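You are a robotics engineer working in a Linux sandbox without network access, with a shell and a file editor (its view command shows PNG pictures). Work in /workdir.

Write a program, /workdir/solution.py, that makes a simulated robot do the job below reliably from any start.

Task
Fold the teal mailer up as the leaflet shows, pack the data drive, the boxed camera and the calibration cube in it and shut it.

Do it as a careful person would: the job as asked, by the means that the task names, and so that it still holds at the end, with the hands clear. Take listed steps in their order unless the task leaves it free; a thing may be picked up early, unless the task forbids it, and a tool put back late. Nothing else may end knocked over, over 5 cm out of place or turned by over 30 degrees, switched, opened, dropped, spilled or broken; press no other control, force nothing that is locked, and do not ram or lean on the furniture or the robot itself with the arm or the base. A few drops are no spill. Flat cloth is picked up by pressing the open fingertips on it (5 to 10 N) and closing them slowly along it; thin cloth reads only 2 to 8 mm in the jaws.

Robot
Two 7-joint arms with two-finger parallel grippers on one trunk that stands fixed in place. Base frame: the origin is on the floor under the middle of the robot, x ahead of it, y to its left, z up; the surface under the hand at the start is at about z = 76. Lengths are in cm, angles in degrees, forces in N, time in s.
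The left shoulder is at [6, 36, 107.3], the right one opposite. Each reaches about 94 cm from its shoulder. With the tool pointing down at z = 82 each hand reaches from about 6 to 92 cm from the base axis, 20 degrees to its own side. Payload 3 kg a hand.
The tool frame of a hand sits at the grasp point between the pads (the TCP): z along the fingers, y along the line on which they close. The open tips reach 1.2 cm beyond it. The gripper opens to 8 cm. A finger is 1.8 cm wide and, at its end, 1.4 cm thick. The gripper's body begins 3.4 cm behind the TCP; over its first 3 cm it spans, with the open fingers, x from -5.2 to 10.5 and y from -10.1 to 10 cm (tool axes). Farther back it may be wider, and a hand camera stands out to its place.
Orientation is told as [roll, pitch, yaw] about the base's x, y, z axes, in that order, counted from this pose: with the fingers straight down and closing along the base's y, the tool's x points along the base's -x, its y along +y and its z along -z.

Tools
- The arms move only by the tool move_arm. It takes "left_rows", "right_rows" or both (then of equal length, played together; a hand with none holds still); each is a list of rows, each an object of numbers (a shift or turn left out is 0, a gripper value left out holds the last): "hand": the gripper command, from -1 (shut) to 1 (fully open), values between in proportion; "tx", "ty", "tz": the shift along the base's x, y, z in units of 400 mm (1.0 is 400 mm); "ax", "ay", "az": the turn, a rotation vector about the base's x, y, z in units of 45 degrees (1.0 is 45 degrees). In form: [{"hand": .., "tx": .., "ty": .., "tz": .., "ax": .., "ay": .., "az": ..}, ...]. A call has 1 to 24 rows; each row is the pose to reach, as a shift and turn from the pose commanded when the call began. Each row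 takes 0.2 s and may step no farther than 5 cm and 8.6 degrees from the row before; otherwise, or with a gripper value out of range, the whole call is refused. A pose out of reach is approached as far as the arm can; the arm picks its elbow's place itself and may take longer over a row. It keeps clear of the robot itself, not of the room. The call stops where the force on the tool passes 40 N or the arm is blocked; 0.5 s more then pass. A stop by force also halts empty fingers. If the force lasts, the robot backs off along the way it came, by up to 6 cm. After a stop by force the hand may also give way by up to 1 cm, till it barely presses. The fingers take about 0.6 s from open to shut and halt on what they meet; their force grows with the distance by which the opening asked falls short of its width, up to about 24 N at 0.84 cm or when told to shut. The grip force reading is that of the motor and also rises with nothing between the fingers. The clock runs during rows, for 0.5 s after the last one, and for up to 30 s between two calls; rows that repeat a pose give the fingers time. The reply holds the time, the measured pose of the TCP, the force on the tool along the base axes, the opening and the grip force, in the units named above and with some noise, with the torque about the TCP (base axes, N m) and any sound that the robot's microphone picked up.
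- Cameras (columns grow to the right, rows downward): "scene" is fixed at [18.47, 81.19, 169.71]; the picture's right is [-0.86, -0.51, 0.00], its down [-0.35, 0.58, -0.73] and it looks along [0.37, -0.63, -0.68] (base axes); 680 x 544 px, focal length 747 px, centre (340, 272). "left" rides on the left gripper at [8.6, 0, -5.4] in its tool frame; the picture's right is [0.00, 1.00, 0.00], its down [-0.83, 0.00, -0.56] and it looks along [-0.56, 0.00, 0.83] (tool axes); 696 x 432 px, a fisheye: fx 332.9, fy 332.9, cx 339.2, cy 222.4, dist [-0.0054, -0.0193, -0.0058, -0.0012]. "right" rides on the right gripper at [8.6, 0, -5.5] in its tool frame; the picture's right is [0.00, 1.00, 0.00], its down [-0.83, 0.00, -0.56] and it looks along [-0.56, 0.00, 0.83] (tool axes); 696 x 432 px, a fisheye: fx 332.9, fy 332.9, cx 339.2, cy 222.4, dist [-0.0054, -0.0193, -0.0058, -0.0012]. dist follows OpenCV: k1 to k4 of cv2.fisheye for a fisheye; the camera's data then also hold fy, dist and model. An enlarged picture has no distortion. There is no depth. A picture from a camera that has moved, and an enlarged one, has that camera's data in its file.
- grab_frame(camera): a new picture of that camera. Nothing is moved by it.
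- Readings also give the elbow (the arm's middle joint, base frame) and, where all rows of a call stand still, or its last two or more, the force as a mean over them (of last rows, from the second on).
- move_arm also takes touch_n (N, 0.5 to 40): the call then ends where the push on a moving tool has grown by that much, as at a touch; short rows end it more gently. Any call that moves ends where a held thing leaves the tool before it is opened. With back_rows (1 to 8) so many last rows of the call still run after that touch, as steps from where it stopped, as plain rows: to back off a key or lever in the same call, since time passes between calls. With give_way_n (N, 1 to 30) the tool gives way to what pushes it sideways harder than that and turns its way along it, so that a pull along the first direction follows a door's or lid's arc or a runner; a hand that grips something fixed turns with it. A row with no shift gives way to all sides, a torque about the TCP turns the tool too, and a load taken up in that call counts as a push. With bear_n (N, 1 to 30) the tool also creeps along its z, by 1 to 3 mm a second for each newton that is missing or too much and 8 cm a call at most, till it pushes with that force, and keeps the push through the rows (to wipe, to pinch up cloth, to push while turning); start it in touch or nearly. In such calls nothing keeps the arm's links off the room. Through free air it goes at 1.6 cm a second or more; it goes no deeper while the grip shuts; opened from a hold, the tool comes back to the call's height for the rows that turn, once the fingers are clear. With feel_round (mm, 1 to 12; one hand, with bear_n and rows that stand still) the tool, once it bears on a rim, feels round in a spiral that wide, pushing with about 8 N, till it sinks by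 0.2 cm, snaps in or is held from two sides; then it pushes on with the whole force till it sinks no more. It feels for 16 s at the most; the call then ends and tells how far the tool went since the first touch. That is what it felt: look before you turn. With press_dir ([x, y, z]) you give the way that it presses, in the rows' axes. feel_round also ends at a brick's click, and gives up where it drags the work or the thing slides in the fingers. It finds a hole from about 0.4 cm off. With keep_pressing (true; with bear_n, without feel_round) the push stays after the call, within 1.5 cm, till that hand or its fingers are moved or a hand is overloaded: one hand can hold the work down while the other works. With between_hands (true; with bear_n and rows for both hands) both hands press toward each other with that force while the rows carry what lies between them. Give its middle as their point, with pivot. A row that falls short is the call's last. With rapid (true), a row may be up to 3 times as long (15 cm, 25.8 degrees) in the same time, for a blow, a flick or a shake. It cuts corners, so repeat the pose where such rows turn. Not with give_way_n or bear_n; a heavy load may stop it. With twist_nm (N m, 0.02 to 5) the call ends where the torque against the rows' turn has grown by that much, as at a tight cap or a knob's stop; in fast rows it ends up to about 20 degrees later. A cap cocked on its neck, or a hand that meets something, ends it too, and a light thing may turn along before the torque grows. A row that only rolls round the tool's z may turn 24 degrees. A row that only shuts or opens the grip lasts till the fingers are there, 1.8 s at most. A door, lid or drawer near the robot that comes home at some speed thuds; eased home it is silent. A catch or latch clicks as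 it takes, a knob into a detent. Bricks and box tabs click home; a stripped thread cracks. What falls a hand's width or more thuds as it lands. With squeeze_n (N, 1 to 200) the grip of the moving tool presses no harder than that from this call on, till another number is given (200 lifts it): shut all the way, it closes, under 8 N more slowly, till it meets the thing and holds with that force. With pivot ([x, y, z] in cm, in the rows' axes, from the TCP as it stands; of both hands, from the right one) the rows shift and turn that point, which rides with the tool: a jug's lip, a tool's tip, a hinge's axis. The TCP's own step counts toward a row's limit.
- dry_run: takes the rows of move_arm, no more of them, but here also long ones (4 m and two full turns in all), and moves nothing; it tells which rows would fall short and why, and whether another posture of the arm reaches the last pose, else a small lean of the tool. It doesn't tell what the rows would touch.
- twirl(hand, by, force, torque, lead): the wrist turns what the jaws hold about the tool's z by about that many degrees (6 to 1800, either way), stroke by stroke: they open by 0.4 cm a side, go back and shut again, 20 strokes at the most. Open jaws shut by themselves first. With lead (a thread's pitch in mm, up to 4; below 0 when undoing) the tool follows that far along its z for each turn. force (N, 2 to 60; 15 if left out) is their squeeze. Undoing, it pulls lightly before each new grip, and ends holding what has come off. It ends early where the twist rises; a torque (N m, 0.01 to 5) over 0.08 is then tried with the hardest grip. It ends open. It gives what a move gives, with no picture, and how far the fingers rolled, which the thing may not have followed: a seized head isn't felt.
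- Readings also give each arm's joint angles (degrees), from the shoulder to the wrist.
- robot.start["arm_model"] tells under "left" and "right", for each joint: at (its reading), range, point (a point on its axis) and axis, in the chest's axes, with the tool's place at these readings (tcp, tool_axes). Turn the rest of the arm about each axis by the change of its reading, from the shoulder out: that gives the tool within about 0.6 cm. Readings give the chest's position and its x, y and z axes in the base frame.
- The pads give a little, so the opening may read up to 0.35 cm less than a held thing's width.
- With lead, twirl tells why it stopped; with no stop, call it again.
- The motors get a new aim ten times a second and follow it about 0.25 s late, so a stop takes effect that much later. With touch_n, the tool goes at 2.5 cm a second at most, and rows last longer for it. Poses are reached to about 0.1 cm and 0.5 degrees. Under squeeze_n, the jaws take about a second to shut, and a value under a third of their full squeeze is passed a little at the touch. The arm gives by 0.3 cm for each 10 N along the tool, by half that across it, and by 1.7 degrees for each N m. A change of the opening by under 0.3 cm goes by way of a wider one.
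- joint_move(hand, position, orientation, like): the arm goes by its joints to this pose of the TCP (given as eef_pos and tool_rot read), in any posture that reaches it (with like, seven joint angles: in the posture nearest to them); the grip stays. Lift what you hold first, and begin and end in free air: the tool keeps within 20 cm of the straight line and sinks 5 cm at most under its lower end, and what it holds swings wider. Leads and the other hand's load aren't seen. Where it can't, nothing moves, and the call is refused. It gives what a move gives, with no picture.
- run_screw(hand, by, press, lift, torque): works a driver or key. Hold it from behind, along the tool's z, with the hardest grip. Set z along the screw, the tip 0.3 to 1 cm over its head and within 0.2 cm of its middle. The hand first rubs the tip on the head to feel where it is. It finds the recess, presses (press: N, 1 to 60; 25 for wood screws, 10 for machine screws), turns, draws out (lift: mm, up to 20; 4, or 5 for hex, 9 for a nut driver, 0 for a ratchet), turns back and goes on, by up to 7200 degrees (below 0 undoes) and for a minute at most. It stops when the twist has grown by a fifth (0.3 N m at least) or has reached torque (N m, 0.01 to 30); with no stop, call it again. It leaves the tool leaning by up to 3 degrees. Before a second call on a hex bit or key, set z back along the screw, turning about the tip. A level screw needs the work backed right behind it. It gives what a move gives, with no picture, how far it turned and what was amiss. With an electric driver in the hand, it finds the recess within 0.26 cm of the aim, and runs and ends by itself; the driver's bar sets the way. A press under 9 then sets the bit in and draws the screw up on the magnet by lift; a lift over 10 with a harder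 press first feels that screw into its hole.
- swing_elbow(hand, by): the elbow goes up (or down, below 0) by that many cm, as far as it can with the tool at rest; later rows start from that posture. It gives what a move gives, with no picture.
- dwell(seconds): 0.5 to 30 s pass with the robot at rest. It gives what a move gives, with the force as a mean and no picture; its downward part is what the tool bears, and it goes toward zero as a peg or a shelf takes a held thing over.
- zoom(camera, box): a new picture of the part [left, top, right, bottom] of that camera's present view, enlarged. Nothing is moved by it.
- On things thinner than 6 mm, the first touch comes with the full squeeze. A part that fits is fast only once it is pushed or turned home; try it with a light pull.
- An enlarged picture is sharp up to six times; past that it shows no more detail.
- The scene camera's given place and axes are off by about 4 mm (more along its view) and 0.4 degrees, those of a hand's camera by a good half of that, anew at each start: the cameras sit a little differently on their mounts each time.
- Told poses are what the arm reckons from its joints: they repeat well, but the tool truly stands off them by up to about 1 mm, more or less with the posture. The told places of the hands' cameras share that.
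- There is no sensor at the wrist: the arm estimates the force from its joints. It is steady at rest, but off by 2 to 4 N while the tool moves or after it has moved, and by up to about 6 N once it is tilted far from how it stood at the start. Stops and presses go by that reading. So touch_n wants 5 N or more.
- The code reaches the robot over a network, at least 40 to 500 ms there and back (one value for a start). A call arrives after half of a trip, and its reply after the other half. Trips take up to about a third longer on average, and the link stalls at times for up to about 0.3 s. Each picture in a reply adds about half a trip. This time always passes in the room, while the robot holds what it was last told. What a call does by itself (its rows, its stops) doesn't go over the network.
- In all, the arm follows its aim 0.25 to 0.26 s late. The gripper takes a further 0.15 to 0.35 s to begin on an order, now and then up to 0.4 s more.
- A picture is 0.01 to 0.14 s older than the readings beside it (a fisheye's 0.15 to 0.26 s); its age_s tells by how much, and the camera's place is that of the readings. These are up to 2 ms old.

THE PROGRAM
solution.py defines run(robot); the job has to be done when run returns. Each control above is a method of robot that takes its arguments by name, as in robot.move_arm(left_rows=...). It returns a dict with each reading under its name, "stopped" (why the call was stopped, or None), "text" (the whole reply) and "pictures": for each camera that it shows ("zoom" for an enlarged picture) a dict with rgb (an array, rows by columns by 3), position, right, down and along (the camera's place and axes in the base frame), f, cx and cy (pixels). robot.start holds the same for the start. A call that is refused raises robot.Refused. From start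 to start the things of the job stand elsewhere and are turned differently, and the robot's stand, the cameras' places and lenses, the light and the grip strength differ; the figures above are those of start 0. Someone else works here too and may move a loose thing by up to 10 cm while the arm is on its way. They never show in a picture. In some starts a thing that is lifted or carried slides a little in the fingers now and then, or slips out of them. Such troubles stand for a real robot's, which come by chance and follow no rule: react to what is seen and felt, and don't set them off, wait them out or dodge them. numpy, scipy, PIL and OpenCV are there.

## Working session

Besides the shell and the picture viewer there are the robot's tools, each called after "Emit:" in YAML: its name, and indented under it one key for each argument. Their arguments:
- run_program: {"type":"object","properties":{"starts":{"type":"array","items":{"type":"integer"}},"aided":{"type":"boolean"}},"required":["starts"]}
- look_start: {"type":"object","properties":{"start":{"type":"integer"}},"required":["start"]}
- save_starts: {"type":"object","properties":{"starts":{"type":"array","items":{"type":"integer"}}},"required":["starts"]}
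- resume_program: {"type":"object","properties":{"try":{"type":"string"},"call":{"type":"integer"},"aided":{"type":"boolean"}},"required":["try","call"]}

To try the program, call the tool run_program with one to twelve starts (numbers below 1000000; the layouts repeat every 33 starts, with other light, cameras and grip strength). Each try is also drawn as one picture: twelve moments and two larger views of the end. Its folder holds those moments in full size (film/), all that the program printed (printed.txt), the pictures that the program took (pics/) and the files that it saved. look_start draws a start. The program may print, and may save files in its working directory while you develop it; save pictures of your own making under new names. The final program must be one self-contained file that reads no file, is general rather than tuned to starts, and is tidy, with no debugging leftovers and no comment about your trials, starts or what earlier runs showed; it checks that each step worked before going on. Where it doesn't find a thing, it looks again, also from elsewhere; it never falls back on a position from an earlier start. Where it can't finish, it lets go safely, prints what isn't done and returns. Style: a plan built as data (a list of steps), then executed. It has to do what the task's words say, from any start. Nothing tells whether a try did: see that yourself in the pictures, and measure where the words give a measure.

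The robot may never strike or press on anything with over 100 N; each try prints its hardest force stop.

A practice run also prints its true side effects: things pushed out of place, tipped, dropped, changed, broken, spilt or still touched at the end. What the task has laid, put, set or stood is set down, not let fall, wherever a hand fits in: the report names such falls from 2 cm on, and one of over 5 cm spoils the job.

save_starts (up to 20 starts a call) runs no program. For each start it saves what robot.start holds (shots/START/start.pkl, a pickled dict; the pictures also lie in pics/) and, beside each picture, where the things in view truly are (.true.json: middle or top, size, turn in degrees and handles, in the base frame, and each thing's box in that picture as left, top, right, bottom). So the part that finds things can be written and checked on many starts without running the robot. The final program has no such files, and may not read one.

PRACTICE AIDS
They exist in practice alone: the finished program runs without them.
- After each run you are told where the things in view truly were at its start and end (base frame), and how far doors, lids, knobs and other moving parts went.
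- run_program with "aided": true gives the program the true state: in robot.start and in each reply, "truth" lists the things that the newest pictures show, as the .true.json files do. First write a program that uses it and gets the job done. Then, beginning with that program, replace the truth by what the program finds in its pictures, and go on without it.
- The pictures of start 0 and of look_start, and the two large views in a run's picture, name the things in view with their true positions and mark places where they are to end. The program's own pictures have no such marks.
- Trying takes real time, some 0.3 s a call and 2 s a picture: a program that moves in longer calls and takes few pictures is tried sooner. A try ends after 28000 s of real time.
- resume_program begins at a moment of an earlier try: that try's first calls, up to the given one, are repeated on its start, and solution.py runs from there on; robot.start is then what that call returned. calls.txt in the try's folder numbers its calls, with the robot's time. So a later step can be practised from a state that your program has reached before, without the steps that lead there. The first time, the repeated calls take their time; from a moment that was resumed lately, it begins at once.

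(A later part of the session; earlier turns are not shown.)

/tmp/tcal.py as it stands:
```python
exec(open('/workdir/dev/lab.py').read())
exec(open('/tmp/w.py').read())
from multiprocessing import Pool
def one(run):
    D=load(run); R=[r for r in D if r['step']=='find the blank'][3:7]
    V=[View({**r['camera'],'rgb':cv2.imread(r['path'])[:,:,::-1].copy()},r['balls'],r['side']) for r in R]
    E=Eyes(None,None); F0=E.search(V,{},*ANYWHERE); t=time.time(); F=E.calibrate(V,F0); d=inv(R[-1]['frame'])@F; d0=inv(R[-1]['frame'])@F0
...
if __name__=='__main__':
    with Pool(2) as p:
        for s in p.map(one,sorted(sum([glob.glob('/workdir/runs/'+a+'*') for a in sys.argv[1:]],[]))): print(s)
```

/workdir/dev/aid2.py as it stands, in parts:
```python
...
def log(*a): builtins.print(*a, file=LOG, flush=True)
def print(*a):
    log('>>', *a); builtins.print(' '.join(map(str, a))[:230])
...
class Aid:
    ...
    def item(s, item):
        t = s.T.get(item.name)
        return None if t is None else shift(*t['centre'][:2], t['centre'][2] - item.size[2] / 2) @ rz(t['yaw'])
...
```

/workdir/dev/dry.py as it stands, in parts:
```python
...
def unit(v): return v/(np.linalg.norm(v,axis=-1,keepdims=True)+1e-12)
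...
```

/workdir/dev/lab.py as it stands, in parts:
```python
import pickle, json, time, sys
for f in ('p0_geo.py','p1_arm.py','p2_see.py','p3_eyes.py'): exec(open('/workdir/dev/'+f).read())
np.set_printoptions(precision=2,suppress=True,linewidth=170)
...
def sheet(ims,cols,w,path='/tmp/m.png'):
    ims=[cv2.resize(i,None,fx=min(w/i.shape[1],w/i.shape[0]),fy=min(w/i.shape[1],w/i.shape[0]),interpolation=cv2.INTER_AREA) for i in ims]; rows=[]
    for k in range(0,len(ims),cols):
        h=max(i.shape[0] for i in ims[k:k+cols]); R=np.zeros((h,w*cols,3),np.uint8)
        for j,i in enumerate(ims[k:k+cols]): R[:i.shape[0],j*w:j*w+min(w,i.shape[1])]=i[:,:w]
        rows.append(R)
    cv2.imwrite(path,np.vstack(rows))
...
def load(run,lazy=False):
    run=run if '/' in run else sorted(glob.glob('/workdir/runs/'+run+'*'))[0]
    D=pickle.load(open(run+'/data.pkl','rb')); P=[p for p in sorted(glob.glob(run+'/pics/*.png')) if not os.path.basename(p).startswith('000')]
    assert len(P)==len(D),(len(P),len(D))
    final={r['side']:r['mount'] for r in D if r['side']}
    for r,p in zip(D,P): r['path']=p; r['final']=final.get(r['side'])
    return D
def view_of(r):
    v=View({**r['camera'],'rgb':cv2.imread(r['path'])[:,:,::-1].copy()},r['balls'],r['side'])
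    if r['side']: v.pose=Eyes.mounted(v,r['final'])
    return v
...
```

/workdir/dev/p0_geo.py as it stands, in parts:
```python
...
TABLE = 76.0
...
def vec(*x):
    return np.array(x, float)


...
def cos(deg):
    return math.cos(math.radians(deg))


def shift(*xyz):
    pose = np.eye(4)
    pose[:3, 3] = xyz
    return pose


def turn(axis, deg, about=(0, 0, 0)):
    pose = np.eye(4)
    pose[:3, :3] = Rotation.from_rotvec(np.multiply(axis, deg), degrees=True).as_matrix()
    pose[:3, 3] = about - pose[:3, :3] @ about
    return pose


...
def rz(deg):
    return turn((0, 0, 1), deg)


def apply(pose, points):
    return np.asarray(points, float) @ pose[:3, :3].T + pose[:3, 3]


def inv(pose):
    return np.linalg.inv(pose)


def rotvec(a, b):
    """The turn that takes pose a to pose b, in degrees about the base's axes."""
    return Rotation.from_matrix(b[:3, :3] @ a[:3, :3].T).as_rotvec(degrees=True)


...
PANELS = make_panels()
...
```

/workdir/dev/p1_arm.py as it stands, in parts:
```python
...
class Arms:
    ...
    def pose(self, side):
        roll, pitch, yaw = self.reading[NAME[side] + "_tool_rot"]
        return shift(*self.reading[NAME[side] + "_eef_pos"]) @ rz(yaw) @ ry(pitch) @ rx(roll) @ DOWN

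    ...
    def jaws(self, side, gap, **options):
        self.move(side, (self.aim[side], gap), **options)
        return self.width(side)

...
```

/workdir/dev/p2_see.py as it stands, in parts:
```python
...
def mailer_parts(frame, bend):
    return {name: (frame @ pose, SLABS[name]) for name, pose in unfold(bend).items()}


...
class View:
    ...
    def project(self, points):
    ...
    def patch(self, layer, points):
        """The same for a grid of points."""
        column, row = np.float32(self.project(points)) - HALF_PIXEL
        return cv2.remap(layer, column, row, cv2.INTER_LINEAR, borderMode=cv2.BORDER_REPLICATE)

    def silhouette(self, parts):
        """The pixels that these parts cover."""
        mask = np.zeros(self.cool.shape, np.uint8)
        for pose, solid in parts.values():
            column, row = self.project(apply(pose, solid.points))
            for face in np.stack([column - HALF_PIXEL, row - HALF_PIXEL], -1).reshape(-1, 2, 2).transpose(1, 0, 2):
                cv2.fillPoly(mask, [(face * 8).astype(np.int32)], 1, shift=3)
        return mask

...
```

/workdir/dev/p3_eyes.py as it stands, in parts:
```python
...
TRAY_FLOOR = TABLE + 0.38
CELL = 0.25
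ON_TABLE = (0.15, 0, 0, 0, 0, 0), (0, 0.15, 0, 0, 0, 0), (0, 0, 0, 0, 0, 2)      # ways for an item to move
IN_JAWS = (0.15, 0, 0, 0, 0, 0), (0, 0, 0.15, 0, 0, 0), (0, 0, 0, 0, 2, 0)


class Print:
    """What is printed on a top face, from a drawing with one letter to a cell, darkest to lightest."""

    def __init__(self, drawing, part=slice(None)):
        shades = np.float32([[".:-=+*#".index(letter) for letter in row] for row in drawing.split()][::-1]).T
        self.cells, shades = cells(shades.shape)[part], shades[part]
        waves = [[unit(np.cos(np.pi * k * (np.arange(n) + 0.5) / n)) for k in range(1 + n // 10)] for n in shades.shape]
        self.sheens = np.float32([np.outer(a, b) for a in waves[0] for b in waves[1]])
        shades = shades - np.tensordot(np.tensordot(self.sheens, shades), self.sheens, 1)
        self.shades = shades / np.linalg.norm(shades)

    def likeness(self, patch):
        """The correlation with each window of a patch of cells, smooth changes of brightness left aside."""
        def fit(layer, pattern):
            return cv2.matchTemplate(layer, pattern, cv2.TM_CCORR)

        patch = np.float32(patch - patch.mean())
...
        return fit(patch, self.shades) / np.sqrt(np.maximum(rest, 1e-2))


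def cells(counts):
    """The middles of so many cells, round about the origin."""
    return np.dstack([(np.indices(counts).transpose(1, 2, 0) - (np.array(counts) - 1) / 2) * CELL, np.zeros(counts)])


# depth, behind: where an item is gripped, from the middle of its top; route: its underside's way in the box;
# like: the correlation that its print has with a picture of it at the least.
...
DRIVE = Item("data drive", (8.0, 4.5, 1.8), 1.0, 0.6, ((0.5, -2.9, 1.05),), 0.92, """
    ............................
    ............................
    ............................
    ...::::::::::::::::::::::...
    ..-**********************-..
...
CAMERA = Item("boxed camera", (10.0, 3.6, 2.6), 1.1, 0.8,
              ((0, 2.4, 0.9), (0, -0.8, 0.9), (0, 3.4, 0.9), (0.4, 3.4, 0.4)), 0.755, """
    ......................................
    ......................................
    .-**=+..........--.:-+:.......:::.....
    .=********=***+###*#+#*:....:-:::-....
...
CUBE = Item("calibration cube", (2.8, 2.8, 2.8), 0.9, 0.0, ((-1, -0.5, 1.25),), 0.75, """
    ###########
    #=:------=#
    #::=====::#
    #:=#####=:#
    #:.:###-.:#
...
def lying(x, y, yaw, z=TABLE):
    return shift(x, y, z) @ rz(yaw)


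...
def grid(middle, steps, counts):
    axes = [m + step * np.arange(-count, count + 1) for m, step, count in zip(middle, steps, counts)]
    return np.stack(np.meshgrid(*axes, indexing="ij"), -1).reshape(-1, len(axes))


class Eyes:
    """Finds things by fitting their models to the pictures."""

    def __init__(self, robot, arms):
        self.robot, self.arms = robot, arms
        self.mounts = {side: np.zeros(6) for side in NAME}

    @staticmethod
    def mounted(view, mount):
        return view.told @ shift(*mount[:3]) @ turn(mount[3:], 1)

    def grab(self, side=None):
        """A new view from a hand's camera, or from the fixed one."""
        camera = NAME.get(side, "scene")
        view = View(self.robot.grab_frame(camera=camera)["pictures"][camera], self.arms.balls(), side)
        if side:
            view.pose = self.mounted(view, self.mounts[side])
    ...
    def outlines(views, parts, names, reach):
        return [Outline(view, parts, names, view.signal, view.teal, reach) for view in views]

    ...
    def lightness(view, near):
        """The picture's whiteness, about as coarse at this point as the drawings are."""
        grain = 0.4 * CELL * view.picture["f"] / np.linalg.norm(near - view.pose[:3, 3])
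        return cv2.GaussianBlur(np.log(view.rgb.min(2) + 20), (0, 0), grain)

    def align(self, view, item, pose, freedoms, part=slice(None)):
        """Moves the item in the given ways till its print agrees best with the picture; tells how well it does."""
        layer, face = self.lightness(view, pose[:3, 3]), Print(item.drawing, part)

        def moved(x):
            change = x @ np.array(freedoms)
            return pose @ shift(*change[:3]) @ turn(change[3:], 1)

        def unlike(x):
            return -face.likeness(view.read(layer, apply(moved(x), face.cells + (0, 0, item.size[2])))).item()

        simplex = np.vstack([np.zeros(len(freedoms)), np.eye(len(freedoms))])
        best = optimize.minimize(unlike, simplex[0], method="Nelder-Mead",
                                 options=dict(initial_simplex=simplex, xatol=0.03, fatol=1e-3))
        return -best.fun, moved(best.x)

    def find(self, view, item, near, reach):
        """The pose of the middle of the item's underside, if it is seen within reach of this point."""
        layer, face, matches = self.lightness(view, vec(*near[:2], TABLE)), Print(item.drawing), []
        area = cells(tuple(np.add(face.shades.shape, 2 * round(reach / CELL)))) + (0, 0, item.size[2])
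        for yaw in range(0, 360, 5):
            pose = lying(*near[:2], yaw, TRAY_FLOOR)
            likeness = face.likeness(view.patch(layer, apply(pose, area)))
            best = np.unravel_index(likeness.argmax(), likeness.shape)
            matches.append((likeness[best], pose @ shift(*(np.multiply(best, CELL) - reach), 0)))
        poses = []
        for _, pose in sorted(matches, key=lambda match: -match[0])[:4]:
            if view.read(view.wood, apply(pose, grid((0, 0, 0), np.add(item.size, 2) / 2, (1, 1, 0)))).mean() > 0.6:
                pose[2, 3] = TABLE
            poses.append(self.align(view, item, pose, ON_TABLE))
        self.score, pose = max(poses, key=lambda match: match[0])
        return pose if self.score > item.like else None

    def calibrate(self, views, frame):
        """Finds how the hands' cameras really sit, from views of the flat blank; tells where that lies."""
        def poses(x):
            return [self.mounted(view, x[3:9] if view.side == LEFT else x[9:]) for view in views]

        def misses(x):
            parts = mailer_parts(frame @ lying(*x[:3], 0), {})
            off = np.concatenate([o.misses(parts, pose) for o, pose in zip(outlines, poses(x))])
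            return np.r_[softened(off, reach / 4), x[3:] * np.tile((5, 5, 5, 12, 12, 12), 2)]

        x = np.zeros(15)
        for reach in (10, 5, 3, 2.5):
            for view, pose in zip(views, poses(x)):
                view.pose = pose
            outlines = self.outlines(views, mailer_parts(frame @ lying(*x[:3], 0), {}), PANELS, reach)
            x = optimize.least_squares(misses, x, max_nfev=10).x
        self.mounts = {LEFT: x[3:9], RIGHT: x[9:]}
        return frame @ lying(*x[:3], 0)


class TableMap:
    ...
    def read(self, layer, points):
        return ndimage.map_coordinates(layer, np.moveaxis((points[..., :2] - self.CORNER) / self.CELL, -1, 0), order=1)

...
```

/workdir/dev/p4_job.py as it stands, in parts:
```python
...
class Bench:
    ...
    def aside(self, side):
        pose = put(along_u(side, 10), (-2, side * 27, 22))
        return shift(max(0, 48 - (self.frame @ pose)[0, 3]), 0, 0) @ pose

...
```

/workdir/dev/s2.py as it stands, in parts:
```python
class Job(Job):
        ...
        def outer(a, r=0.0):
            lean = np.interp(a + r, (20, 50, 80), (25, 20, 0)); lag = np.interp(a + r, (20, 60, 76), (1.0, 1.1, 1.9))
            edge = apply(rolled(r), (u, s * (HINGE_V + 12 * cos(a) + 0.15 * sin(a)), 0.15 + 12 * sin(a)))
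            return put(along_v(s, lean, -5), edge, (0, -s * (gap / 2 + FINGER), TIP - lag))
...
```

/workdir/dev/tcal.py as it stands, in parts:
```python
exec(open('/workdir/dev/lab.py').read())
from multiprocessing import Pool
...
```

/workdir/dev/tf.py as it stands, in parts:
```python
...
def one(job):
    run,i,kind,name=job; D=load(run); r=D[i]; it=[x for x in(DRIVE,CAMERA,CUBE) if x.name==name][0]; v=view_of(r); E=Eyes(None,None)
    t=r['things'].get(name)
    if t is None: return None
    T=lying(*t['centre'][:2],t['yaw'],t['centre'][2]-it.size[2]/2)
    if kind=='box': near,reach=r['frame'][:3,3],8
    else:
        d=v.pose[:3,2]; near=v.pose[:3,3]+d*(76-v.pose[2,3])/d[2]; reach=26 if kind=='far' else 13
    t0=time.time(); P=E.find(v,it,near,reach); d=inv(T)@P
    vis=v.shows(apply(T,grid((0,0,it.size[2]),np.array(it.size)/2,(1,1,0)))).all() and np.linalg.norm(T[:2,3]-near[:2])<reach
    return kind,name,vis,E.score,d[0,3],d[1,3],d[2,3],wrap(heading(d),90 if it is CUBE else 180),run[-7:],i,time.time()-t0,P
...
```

View /tmp/m.png

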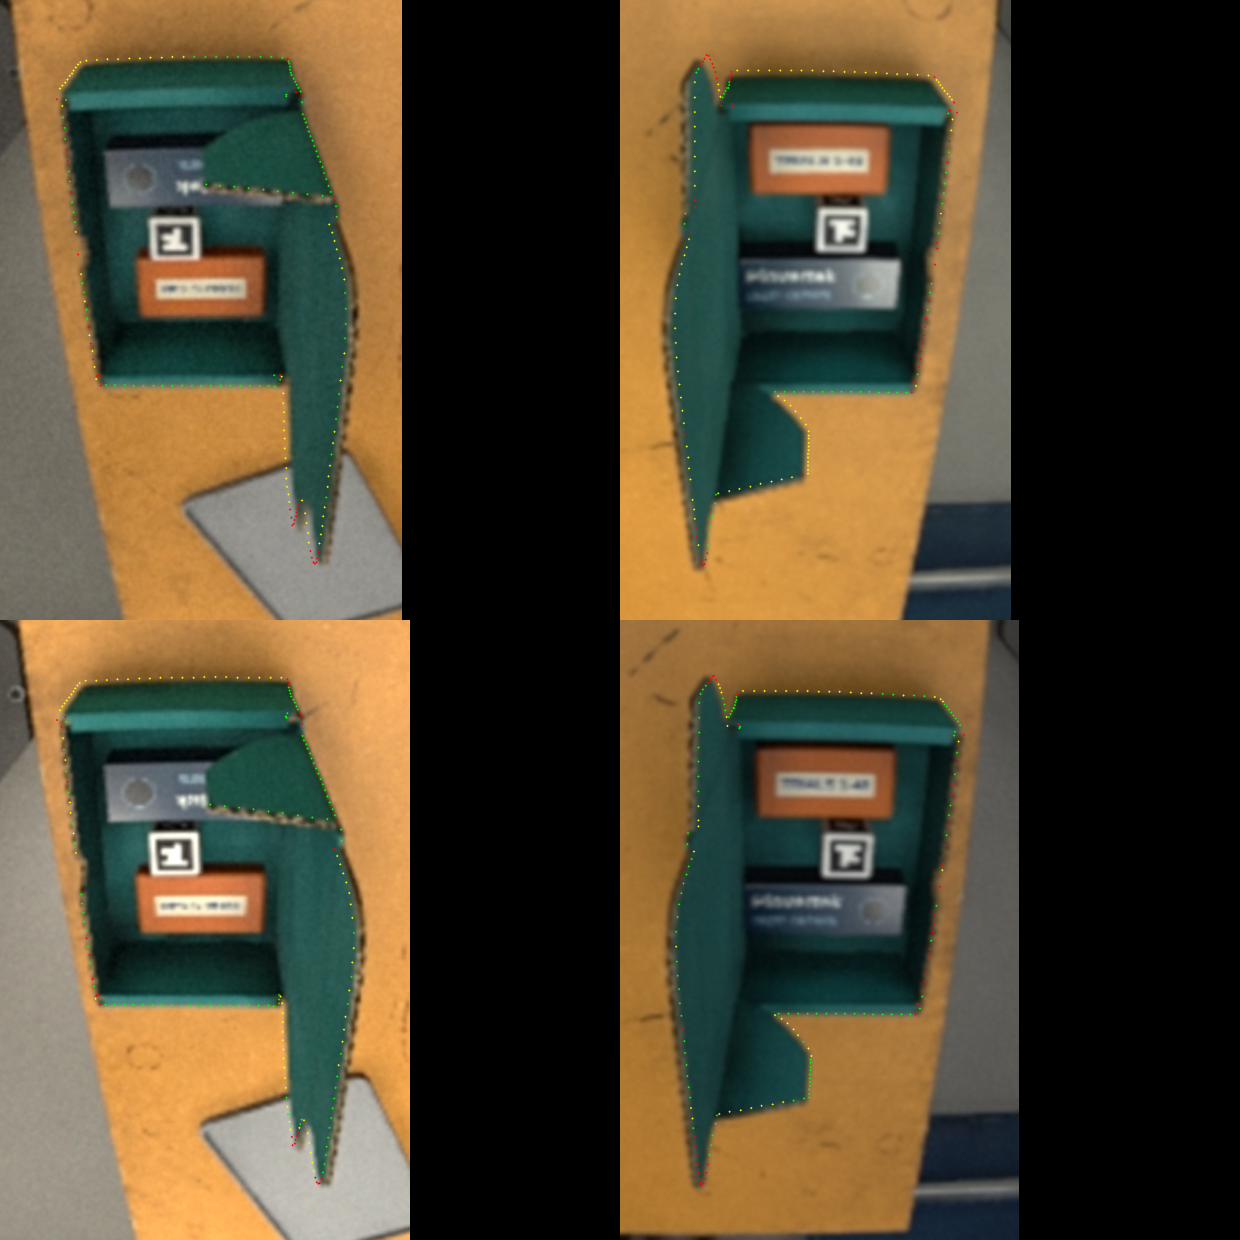

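```bash
cd /workdir/dev; cat tcal.py; cat > /tmp/v.py <<'E'
exec(open('/workdir/dev/lab.py').read())
E=Eyes(None,None)
for n in (2,4,5,7,8,9,10):
    D=load(f'064_start{n}'); out=''
    for side in (1,-1):
        R=[r for r in D if r['side']==side and r['by'][1]=='look' and r['step'][:4]=='pack'][:1]
        r=R[0]; v=view_of(r); parts=mailer_parts(r['frame'],r['ang']); o=E.outlines([v],parts,PANELS,5)[0]; names=list(parts)
        f=lambda k:np.median(o.offset[o.found&(o.owner==names.index(k))]) if (o.found&(o.owner==names.index(k))).any() else 0
        out+=f" | m{r['final']} far{f(('outer',-side)):.1f} near{f(('outer',side)):.1f}/{f(('top',side)):.1f} front{f('front'):.1f} tuck{f('tuck'):.1f} f{r['camera']['f']:.0f}"
    print(n,out)
E
python /tmp/v.py
```

```text
exec(open('/workdir/dev/lab.py').read())
from multiprocessing import Pool
def one(run):
    D=load(run); R=[r for r in D if r['step']=='find the blank'][3:7]
    V=[View({**r['camera'],'rgb':cv2.imread(r['path'])[:,:,::-1].copy()},r['balls'],r['side']) for r in R]
    E=Eyes(None,None); F0=E.search(V,{},*ANYWHERE); t=time.time(); F=E.calibrate(V,F0); d=inv(R[-1]['frame'])@F; d0=inv(R[-1]['frame'])@F0
    return f"{run[-12:]:12} d0 {heading(d0):.1f} d{d[0,3]:.2f},{d[1,3]:.2f},{heading(d):.2f} L{E.mounts[1]} R{E.mounts[-1]} {np.array([E.support([v],F,{}) for v in V])} {time.time()-t:.1f}"
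if __name__=='__main__':
    with Pool(2) as p:
        for s in p.map(one,sorted(sum([glob.glob('/workdir/runs/'+a+'*') for a in sys.argv[1:]],[]))): print(s)
2  | m[ 0.22  0.09  0.2  -0.09  0.02 -0.09] far-1.6 near-1.0/0.1 front-0.0 tuck0.6 f333 | m[-0.29 -0.07  0.14 -0.02 -0.05  0.08] far-1.1 near-0.1/0.4 front-0.4 tuck0.5 f333
4  | m[-0.09  0.07 -0.11 -0.06  0.   -0.01] far-0.7 near-0.7/-1.6 front1.2 tuck-0.4 f333 | m[ 0.09  0.05 -0.3  -0.12  0.07 -0.03] far-0.6 near-0.6/0.7 front-0.4 tuck0.6 f333
5  | m[ 0.    0.14 -0.02  0.05  0.08 -0.15] far-0.8 near-0.1/-0.3 front-0.1 tuck0.2 f333 | m[ 0.21  0.04 -0.17  0.02 -0.03  0.18] far-1.4 near-1.1/0.1 front0.2 tuck-0.3 f333
7  | m[ 0.22 -0.15  0.23  0.05  0.08 -0.07] far-0.6 near-1.5/0.8 front-1.3 tuck1.8 f333 | m[-0.14  0.15  0.73 -0.07  0.02  0.14] far-1.5 near-3.3/1.2 front-1.7 tuck3.0 f333
8  | m[ 0.01  0.04  0.42 -0.02 -0.06 -0.04] far-1.5 near-1.0/-0.4 front0.4 tuck-0.3 f333 | m[-0.05 -0.2   0.1   0.05 -0.03 -0.03] far-1.2 near-1.6/0.5 front-0.3 tuck1.9 f333
9  | m[ 0.02  0.24  0.03 -0.1  -0.02 -0.01] far-2.1 near-1.5/-0.5 front-1.4 tuck1.1 f333 | m[ 0.11  0.09  0.23 -0.05  0.05 -0.02] far-1.0 near-1.2/0.2 front-1.1 tuck0.4 f333
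10  | m[-0.25 -0.13  0.23  0.04 -0.07 -0.02] far-0.5 near-2.5/1.5 front-1.4 tuck1.8 f333 | m[-0.19  0.13 -0.12 -0.05  0.07  0.02] far-1.6 near-1.5/0.2 front-0.3 tuck1.1 f333
```

```bash
cd /workdir/dev; cat > /tmp/v.py <<'E'
exec(open('/workdir/dev/lab.py').read())
ims=[]
for run in ('064_start2',):
    D=load(run)
    for r in D:
        if 'held' in r:
            v=view_of(r); name,pose,spin=r['held']; it=[x for x in(DRIVE,CAMERA,CUBE) if x.name==name][0]
            im=v.picture['rgb'][:,:,::-1].copy(); P=Print(it.drawing).cells+(0,0,it.size[2])
            c,w=v.project(apply(pose@rz(-spin),P[::2,::2].reshape(-1,3)))
            for x,y in zip(c,w): cv2.circle(im,(int(x),int(y)),1,(0,255,0),-1)
            ims.append(im[:,100:600])
sheet(ims,2,500)
E
python /tmp/v.py
```

```text
(no output)
```

View /tmp/m.png

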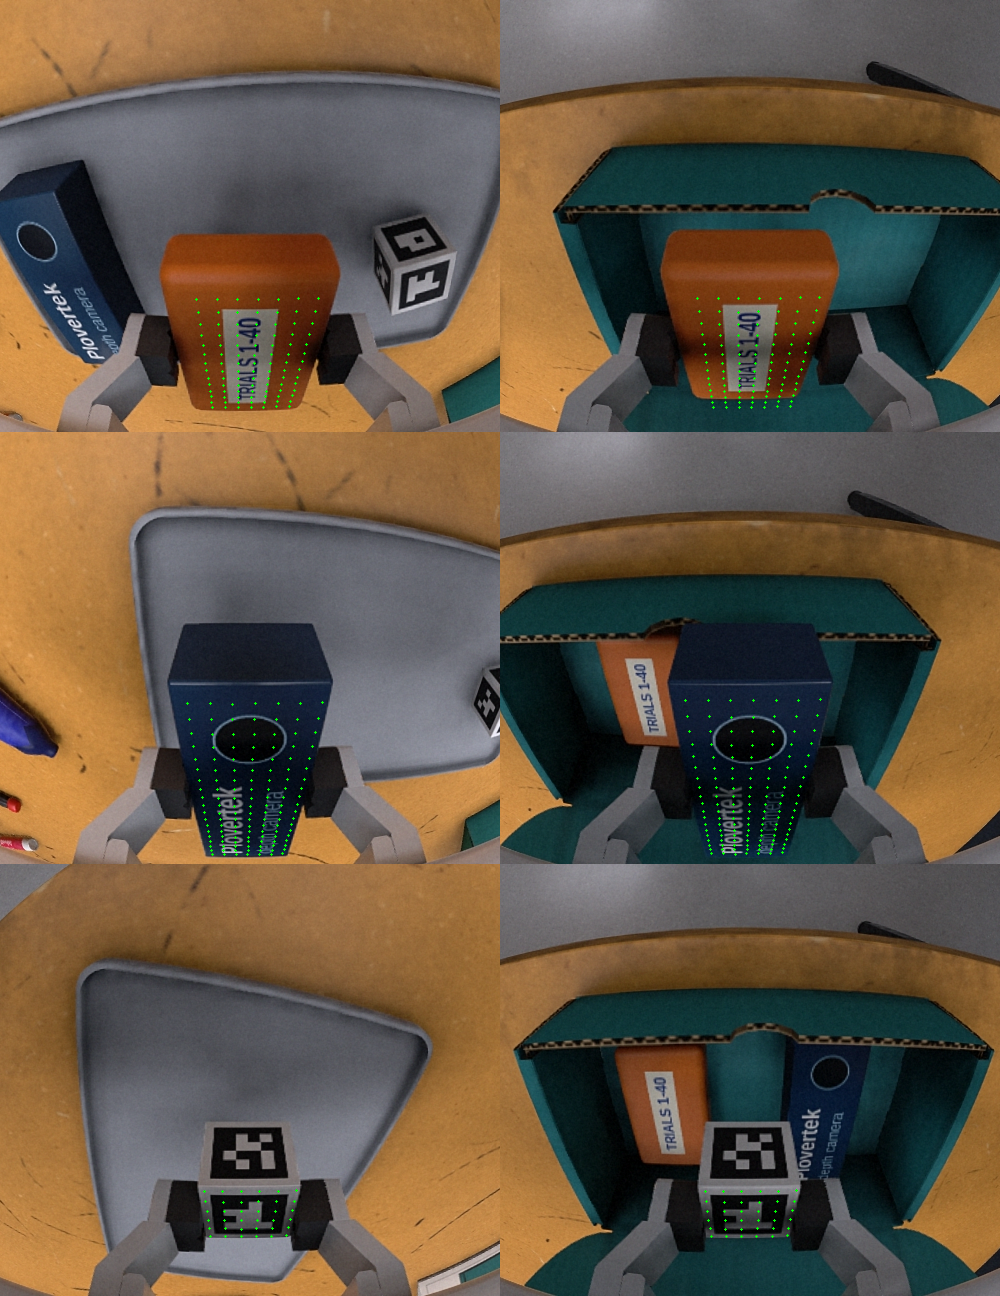

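```bash
cd /workdir/dev; python - <<'E'
s=open('p3_eyes.py').read()
a=s.index('    def align('); b=s.index('    def find(')
s=s[:a]+'''    def align(self, view, item, pose, freedoms, spin=0, counts=None):
        """Moves the item in the given ways till its print agrees best with the picture; tells how well it does."""
        layer, face = self.lightness(view, pose[:3, 3]), Print(item.drawing)
        top = apply(rz(-spin), face.cells + (0, 0, item.size[2]))

        def moved(x):
            change = x @ np.array(freedoms)
            return pose @ shift(*change[:3]) @ turn(change[3:], 1, vec(0, 0, item.size[2]))

        def unlike(x):
            return -face.likeness(view.read(layer, apply(moved(x), top))).item()

        count = len(freedoms)
        start = min(grid([0] * count, [2] * count, counts or [0] * count), key=unlike)
        best = optimize.minimize(unlike, start, method="Nelder-Mead", options=dict(
            initial_simplex=start + np.eye(count + 1, count), xatol=0.03, fatol=1e-3))
        return -best.fun, moved(best.x)

    def held(self, view, item, pose, spin):
        """The pose of an item that may have slid in the jaws, in axes turned by spin."""
        self.score, pose = self.align(view, item, pose, IN_JAWS, spin, (5, 0, 4, 3))
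        return pose if self.score > item.like - 0.15 else None

'''+s[b:]
s=s.replace("IN_JAWS = (0.15, 0, 0, 0, 0, 0), (0, 0, 0.15, 0, 0, 0)","IN_JAWS = (0.15, 0, 0, 0, 0, 0), (0, 0.1, 0, 0, 0, 0), (0, 0, 0.15, 0, 0, 0)")
s=s.replace("def __init__(self, drawing, part=slice(None)):","def __init__(self, drawing):").replace("self.cells, shades = cells(shades.shape)[part], shades[part]","self.cells = cells(shades.shape)")
open('p3_eyes.py','w').write(s)
E
cat > th.py <<'E'
exec(open('/workdir/dev/lab.py').read())
E=Eyes(None,None)
for run in sorted(sum([glob.glob('/workdir/runs/'+a+'*') for a in sys.argv[1:]],[])):
    out=run[-7:]
    for r in load(run):
        if 'held' in r:
            v=view_of(r); name,pose,spin=r['held']; it=[x for x in(DRIVE,CAMERA,CUBE) if x.name==name][0]; t=r['things'][name]
            t0=time.time(); p=E.held(v,it,pose,spin)
            if p is None: out+=f' LOST{E.score:.2f}'; continue
            d=pose[:3,:3].T@(apply(p,(0,0,it.size[2]/2))-t['centre']); out+=f" |{name[-4]}{E.score:.2f} {d[0]:.2f},{d[1]:.2f},{d[2]:.2f} p{rotvec(np.eye(4),inv(pose)@p)[1]:.1f}/{t.get('tilt')}"
    print(out,round(time.time()-t0,1) if '|' in out else '')
E
python th.py 064
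```

```text
start10 |r0.98 0.11,-0.08,-0.02 p-0.0/0 |r0.98 0.33,-0.05,-0.10 p-0.8/0 |m0.84 0.02,-0.08,0.09 p-0.3/0 |m0.93 0.08,-0.12,0.13 p-0.8/0 |c0.91 -0.06,-0.02,0.07 p2.2/0 |c0.90 -0.07,-0.11,0.11 p3.5/0 0.4
_start2 |r0.98 0.10,-0.07,-0.07 p0.2/0 |r0.98 0.37,-0.13,-0.13 p2.9/3 |m0.88 -0.11,-0.12,0.03 p0.6/0 |m0.93 0.22,-0.12,-0.01 p-0.7/0 |c0.95 0.18,-0.11,-0.04 p0.9/0 |c0.92 0.22,-0.13,-0.04 p1.4/0 0.4
_start3 
_start4 |r0.99 0.54,0.02,-0.26 p-1.3/0 |r0.99 0.48,-0.03,-0.14 p1.9/3 |m0.85 -0.06,0.02,0.18 p0.8/0 |m0.93 0.16,0.06,0.03 p-0.5/0 |c0.95 0.07,0.03,0.11 p1.2/0 |c0.90 0.10,-0.02,0.04 p1.4/0 0.4
_start5 |r0.98 0.33,0.29,-0.28 p-0.8/0 |r0.98 0.28,0.21,-0.23 p-1.0/0 |m0.78 0.85,0.17,-0.49 p13.8/0 |m0.96 -0.02,0.25,-0.05 p-0.1/0 |c0.90 -0.14,0.24,-0.02 p1.6/0 |c0.90 -0.18,0.22,-0.01 p3.0/0 0.4
_start7 |r0.98 0.48,-0.05,0.01 p0.1/0 |r0.97 0.42,-0.05,-0.04 p0.4/0 |m0.83 0.22,-0.13,0.10 p0.4/0 |m0.92 0.28,-0.08,0.04 p-0.2/0 |c0.88 0.09,-0.10,0.07 p2.6/0 |c0.93 0.03,-0.02,0.14 p2.2/0 0.4
_start8 |r0.98 0.37,-0.28,-0.36 p-1.7/0 |r0.97 0.33,-0.25,-0.17 p-0.8/0 |m0.84 -0.21,-0.23,0.03 p0.5/0 |m0.91 0.04,-0.19,-0.04 p-0.6/0 |c0.90 -0.02,-0.16,-0.07 p0.4/0 |c0.88 -0.03,-0.12,-0.03 p2.3/0 0.4
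_start9 |r0.97 0.03,0.10,-0.13 p0.2/0 |r0.98 0.25,0.07,-0.25 p-1.0/0 |m0.91 -0.19,0.11,-0.02 p0.9/0 |m0.95 0.05,0.16,-0.09 p-0.8/0 |c0.90 -0.10,0.14,-0.08 p1.9/1 |c0.89 -0.21,0.16,-0.01 p3.4/0 0.4
```

```bash
cd /workdir/dev; cat > /tmp/v.py <<'E'
exec(open('/workdir/dev/lab.py').read())
ims=[]
for run in ('064_start5','064_start8','064_start4'):
    D=load(run)
    for r in D:
        if 'held' in r and r['held'][0]!=CUBE.name:
            v=view_of(r); name,pose,spin=r['held']; it=[x for x in(DRIVE,CAMERA,CUBE) if x.name==name][0]; t=r['things'][name]
            T=lying(*t['centre'][:2],t['yaw'],t['centre'][2]-it.size[2]/2)
            g=grid((0,0,it.size[2]),(0.05,0.05,0),(110,50,0)).reshape(221,101,3)
            p=v.patch(v.picture['rgb'],apply(T,g)); ims.append(np.ascontiguousarray(p.transpose(1,0,2)[::-1,:,::-1]))
sheet(ims,4,300)
E
python /tmp/v.py
```

```text
(no output)
```

View /tmp/m.png

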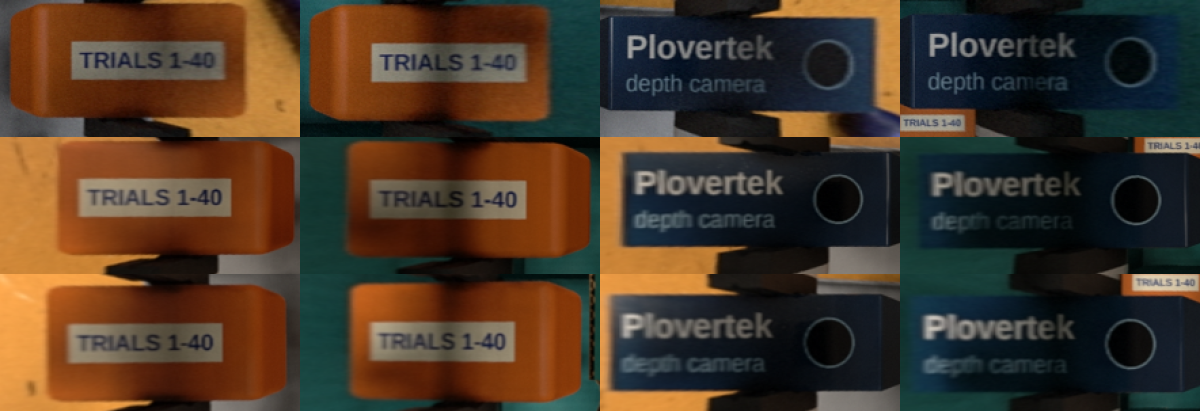

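```bash
cd /workdir/dev; python - <<'E'
s=open('p3_eyes.py').read()
s=s.replace('''        grain = 0.4 * CELL * view.picture["f"] / np.linalg.norm(near - view.pose[:3, 3])
''','''        sight = view.pose[:3, 3] - near
        grain = 0.4 * CELL * view.picture["f"] * unit(sight)[2] ** 2 / np.linalg.norm(sight)
''').replace("layer, face = self.lightness(view, pose[:3, 3]), Print","layer, face = self.lightness(view, apply(pose, (0, 0, item.size[2]))), Print")
open('p3_eyes.py','w').write(s)
E
python th.py 064; sed -i 's/E.find(v,it,near,reach)/E.find(v,it._replace(like=-1),near,reach)/' tf.py; OMP_NUM_THREADS=1 python tf.py '062*' '064*'
```

```text
start10 |r0.97 0.26,-0.01,-0.11 p-0.9/0 |r0.98 0.15,0.00,0.03 p-0.1/0 |m0.85 0.08,-0.09,0.05 p-0.6/0 |m0.94 -0.08,-0.12,0.22 p-0.1/0 |c0.94 -0.20,-0.02,0.15 p2.0/0 |c0.92 -0.14,-0.11,0.16 p3.0/0 0.4
_start2 |r0.98 -0.15,-0.05,0.11 p1.1/0 |r0.98 1.28,-0.10,-0.74 p-0.6/3 |m0.91 0.01,-0.11,-0.02 p-0.2/0 |m0.94 -0.00,-0.12,0.11 p0.3/0 |c0.97 -0.02,-0.12,0.10 p0.4/0 |c0.94 0.09,-0.14,0.06 p-0.0/0 0.4
_start3 
_start4 |r0.98 1.20,0.00,-0.67 p-4.1/0 |r0.98 -0.51,-0.03,0.54 p5.5/3 |m0.88 -0.22,0.02,0.29 p1.4/0 |m0.94 -0.05,0.06,0.15 p0.5/0 |c0.97 -0.08,0.03,0.21 p0.8/0 |c0.93 -0.01,-0.02,0.13 p1.0/0 0.4
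_start5 |r0.98 1.08,0.30,-0.76 p-4.2/0 |r0.98 0.98,0.21,-0.68 p-4.0/0 |m0.74 0.90,0.20,-0.55 p13.7/0 |m0.92 -0.14,0.24,0.02 p0.8/0 |c0.93 -0.32,0.24,0.10 p1.9/0 |c0.92 -0.24,0.22,0.05 p2.3/0 0.4
_start7 |r0.98 1.19,-0.07,-0.42 p-3.1/0 |r0.97 0.41,0.01,-0.02 p0.2/0 |m0.85 0.10,-0.13,0.17 p0.9/0 |m0.93 0.10,-0.09,0.14 p0.6/0 |c0.91 -0.06,-0.10,0.16 p2.5/0 |c0.95 -0.09,-0.02,0.21 p2.1/0 0.4
_start8 |r0.98 -0.63,-0.27,0.28 p2.1/0 |r0.98 -0.60,-0.21,0.41 p2.5/0 |m0.88 -0.33,-0.22,0.11 p0.9/0 |m0.93 -0.19,-0.18,0.08 p0.5/0 |c0.93 -0.17,-0.15,0.01 p0.4/0 |c0.91 -0.11,-0.11,0.03 p0.9/0 0.4
_start9 |r0.96 0.04,0.05,-0.10 p-0.3/0 |r0.97 0.02,0.03,-0.09 p-0.1/0 |m0.90 -0.21,0.10,0.02 p0.9/0 |m0.93 -0.06,0.16,-0.04 p0.1/0 |c0.93 -0.25,0.14,0.02 p2.0/1 |c0.92 -0.33,0.16,0.07 p3.2/0 0.4
far  drive 38 score [0.96 0.96 0.99] rms [0.13 0.2  0.02 0.59] max [0.42 0.78 0.02 1.98] | false [0.87 0.86 0.86] missed []
far camera 37 score [0.79 0.83 0.9 ] rms [0.11 0.19 0.02 0.58] max [0.31 0.79 0.02 1.84] | false [0.71 0.7  0.7 ] missed []
far n cube 50 score [0.85 0.89 0.93] rms [0.12 0.17 0.02 0.74] max [0.55 0.72 0.02 2.67] | false [0.66 0.66 0.65] missed []
near  drive 11 score [0.99 0.99 0.99] rms [0.13 0.13 0.02 0.34] max [0.29 0.25 0.02 0.64] | false [0.85 0.84 0.84] missed []
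near camera 22 score [0.87 0.89 0.92] rms [0.13 0.13 0.02 0.31] max [0.35 0.27 0.02 0.94] | false [0.67 0.65 0.65] missed []
near n cube 26 score [0.98 0.98 0.99] rms [0.11 0.13 0.02 0.35] max [0.25 0.26 0.02 0.92] | false [0.67 0.66 0.66] missed []
box  drive 66 score [0.96 0.97 0.98] rms [0.11 0.11 0.08 0.39] max [0.24 0.3  0.08 1.02] | false [] missed []
box camera 44 score [0.81 0.84 0.88] rms [0.1  0.1  0.08 0.47] max [0.24 0.23 0.08 1.06] | false [0.7  0.68 0.68] missed []
box n cube 22 score [0.85 0.86 0.89] rms [0.11 0.1  0.08 0.63] max [0.24 0.22 0.08 1.19] | false [0.69 0.68 0.68] missed []
1.1052913665771484
```

```bash
cd /workdir/dev; python - <<'E'
s=open('p3_eyes.py').read()
a=s.index('class Print:'); b=s.index('# depth, behind')
s=s[:a]+'''def cells(counts, cell, height):
    """The middles of so many cells, round about the origin."""
    middles = (np.indices(counts).transpose(1, 2, 0) - (np.array(counts) - 1) / 2) * cell
    return np.dstack([middles, np.full(counts, height)])


def drawn(drawing):
    """Shades from a drawing with one letter to a cell, darkest to lightest."""
    return np.transpose([[".:-=+*#".index(letter) for letter in row] for row in drawing.split()][::-1])


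class Print:
    """What is printed on a top face, in shades on a grid of cells."""

    def __init__(self, shades, cell, height):
        self.cell, self.height, self.points = cell, height, cells(shades.shape, cell, height)
        waves = [[unit(np.cos(np.pi * k * (np.arange(n) + 0.5) / n)) for k in range(1 + int(n * cell / 2.5))]
                 for n in shades.shape]
        self.sheens = np.float32([np.outer(a, b) for a in waves[0] for b in waves[1]])
        shades = shades - np.tensordot(np.tensordot(self.sheens, shades), self.sheens, 1)
        self.shades = np.float32(shades / np.linalg.norm(shades))

    def likeness(self, patch):
        """The correlation with each window of a patch of cells, smooth changes of brightness left aside."""
        def fit(layer, pattern):
            return cv2.matchTemplate(layer, pattern, cv2.TM_CCORR)

        patch = np.float32(patch - patch.mean())
        rest = fit(patch ** 2 + 2e-4, np.ones_like(self.shades)) - sum(fit(patch, sheen) ** 2 for sheen in self.sheens)
        return fit(patch, self.shades) / np.sqrt(np.maximum(rest, 1e-2))

    def align(self, view, pose, freedoms, counts=None):
        """Moves the thing in the given ways till the print agrees best with the picture; tells how well it does."""
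        layer, count = view.whiteness(apply(pose, (0, 0, self.height)), self.cell), len(freedoms)

        def moved(x):
            change = x @ np.array(freedoms)
            return pose @ shift(*change[:3]) @ turn(change[3:], 1, vec(0, 0, self.height))

        def unlike(x):
            return -self.likeness(view.read(layer, apply(moved(x), self.points))).item()

        start = min(grid([0] * count, [1.5] * count, counts or [0] * count), key=unlike)
        best = optimize.minimize(unlike, start, method="Nelder-Mead", options=dict(
            initial_simplex=start + np.eye(count + 1, count), xatol=0.03, fatol=1e-3))
        return -best.fun, moved(best.x)


'''+s[b:]
a=s.index('    @staticmethod\n    def lightness('); b=s.index('    def calibrate(')
s=s[:a]+'''    def find(self, view, item, near, reach):
        """The pose of the middle of the item's underside, if it is seen within reach of this point."""
        layer, face = view.whiteness(vec(*near, TABLE), CELL), Print(drawn(item.drawing), CELL, item.size[2])
        area, matches = cells(tuple(np.add(face.shades.shape, 2 * round(reach / CELL))), CELL, face.height), []
        for yaw in range(0, 360, 5):
            pose = lying(*near, yaw, TRAY_FLOOR)
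            likeness = face.likeness(view.patch(layer, apply(pose, area)))
            best = np.unravel_index(likeness.argmax(), likeness.shape)
            matches.append((likeness[best], pose @ shift(*(np.multiply(best, CELL) - reach), 0)))
        poses = []
        for _, pose in sorted(matches, key=lambda match: -match[0])[:4]:
            if view.read(view.wood, apply(pose, grid((0, 0, 0), np.add(item.size, 2) / 2, (1, 1, 0)))).mean() > 0.6:
                pose[2, 3] = TABLE
            poses.append(face.align(view, pose, ON_TABLE))
        self.score, pose = max(poses, key=lambda match: match[0])
        return pose if self.score > item.like else None

    def gripped(self, view, item, pose):
        """Whether the item is between the jaws in about this pose."""
        self.score, seen = Print(drawn(item.drawing), CELL, item.size[2]).align(view, pose, ON_TABLE, (3, 3, 0))
        self.off = (seen - pose)[:3, 3]
        return self.score > 0.5 and np.linalg.norm((seen - pose)[:3, 3]) < 1

    @staticmethod
    def learn(view, item, pose):
        """The item's print as this view shows it."""
        points = cells([round((length - 1) / 0.15) for length in item.size[:2]], 0.15, item.size[2])
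        layer = view.whiteness(apply(pose, (0, 0, item.size[2])), 0.15)
        return Print(view.read(layer, apply(pose, points)), 0.15, item.size[2])

    def held(self, view, face, pose):
        """The pose of a thing with this print that may have slid in the jaws."""
        self.score, pose = face.align(view, pose, IN_JAWS, (6, 5, 3))
        return pose if self.score > 0.75 else None

'''+s[b:]
s=s.replace("IN_JAWS = (0.15, 0, 0, 0, 0, 0), (0, 0.1, 0, 0, 0, 0), (0, 0, 0.15, 0, 0, 0)","IN_JAWS = (0.15, 0, 0, 0, 0, 0), (0, 0, 0.15, 0, 0, 0)")
open('p3_eyes.py','w').write(s)
s=open('p2_see.py').read()
s=s.replace('''    def silhouette(self''','''    def whiteness(self, point, cell):
        """A layer that shows print, about as coarse at this point as cells of this size are."""
        grain = 0.4 * cell * self.picture["f"] / np.linalg.norm(point - self.pose[:3, 3])
        return cv2.GaussianBlur(np.log(self.rgb.min(2) + 20), (0, 0), grain)

    def silhouette(self''')
open('p2_see.py','w').write(s)
E
cat > th.py <<'E'
exec(open('/workdir/dev/lab.py').read())
E=Eyes(None,None)
for run in sorted(sum([glob.glob('/workdir/runs/'+a+'*') for a in sys.argv[1:]],[])):
    out=run[-7:]; F={}
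    for r in load(run):
        if 'held' in r:
            v=view_of(r); name,pose,spin=r['held']; it=[x for x in(DRIVE,CAMERA,CUBE) if x.name==name][0]; t=r['things'][name]; tc=apply(inv(pose),t['centre'])
            if name not in F: E.gripped(v,it,pose@rz(-spin)); out+=f" |{name[-4]} g{E.score:.2f} {np.linalg.norm(E.off):.2f}"; F[name]=E.learn(v,it,pose),tc; continue
            t0=time.time(); p=E.held(v,F[name][0],pose)
            if p is None: out+=f' LOST{E.score:.2f}'; continue
            d=apply(inv(pose)@p,(0,0,it.size[2]/2))-(0,0,it.size[2]/2); dt=tc-F[name][1]; out+=f" h{E.score:.2f} {d[0]:.2f},{d[2]:.2f} ({dt[0]:.2f},{dt[2]:.2f}) p{rotvec(np.eye(4),inv(pose)@p)[1]:.1f}/{t.get('tilt')}"
    print(out,round(time.time()-t0,1) if '|' in out else '')
E
python th.py 064
```

```text
start10 |r g0.98 0.08 h0.98 0.03,0.02 (-0.03,-0.00) p-0.1/0 |m g0.83 0.07 h0.86 -0.04,0.05 (-0.01,-0.04) p-0.0/0 |c g0.89 0.09 h0.87 -0.01,-0.04 (-0.02,-0.05) p1.5/0 0.3
_start2 |r g0.98 0.07 h0.99 0.13,-0.44 (-0.05,-0.44) p3.2/3 |m g0.87 0.08 h0.93 0.09,0.00 (-0.06,-0.01) p0.1/0 |c g0.93 0.02 h0.99 0.22,-0.12 (0.02,-0.04) p-2.0/0 0.3
_start3 
_start4 |r g0.99 0.11 h0.99 -0.02,-0.26 (0.03,-0.38) p3.2/3 |m g0.84 0.12 h0.94 0.23,-0.11 (0.10,0.01) p-0.6/0 |c g0.94 0.13 h0.96 0.19,-0.13 (0.03,0.00) p-0.6/0 0.3
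_start5 |r g0.98 0.27 h0.98 0.07,-0.02 (0.04,-0.02) p-0.6/0 |m g0.92 0.29 h0.92 0.16,-0.11 (-0.10,-0.01) p-0.9/0 |c g0.87 0.26 h0.99 -0.23,0.14 (-0.05,0.03) p1.1/0 0.3
_start7 |r g0.97 0.18 h0.99 -0.06,-0.00 (0.00,0.04) p0.4/0 |m g0.82 0.16 h0.90 0.13,-0.13 (0.01,-0.02) p-0.5/0 |c g0.85 0.19 h0.96 0.10,-0.11 (0.05,-0.03) p2.6/0 0.3
_start8 |r g0.98 0.28 h0.96 0.29,-0.12 (-0.07,-0.05) p-0.6/0 |m g0.83 0.22 h0.95 0.19,-0.12 (-0.02,-0.04) p-0.6/0 |c g0.88 0.19 h0.96 0.08,-0.08 (-0.05,-0.05) p-0.0/0 0.3
_start9 |r g0.97 0.07 h0.98 0.03,-0.02 (0.00,-0.01) p-0.3/0 |m g0.90 0.15 h0.92 0.15,-0.13 (-0.01,-0.05) p-0.5/0 |c g0.85 0.16 h0.98 0.11,-0.09 (0.04,-0.04) p0.9/0 0.3
```

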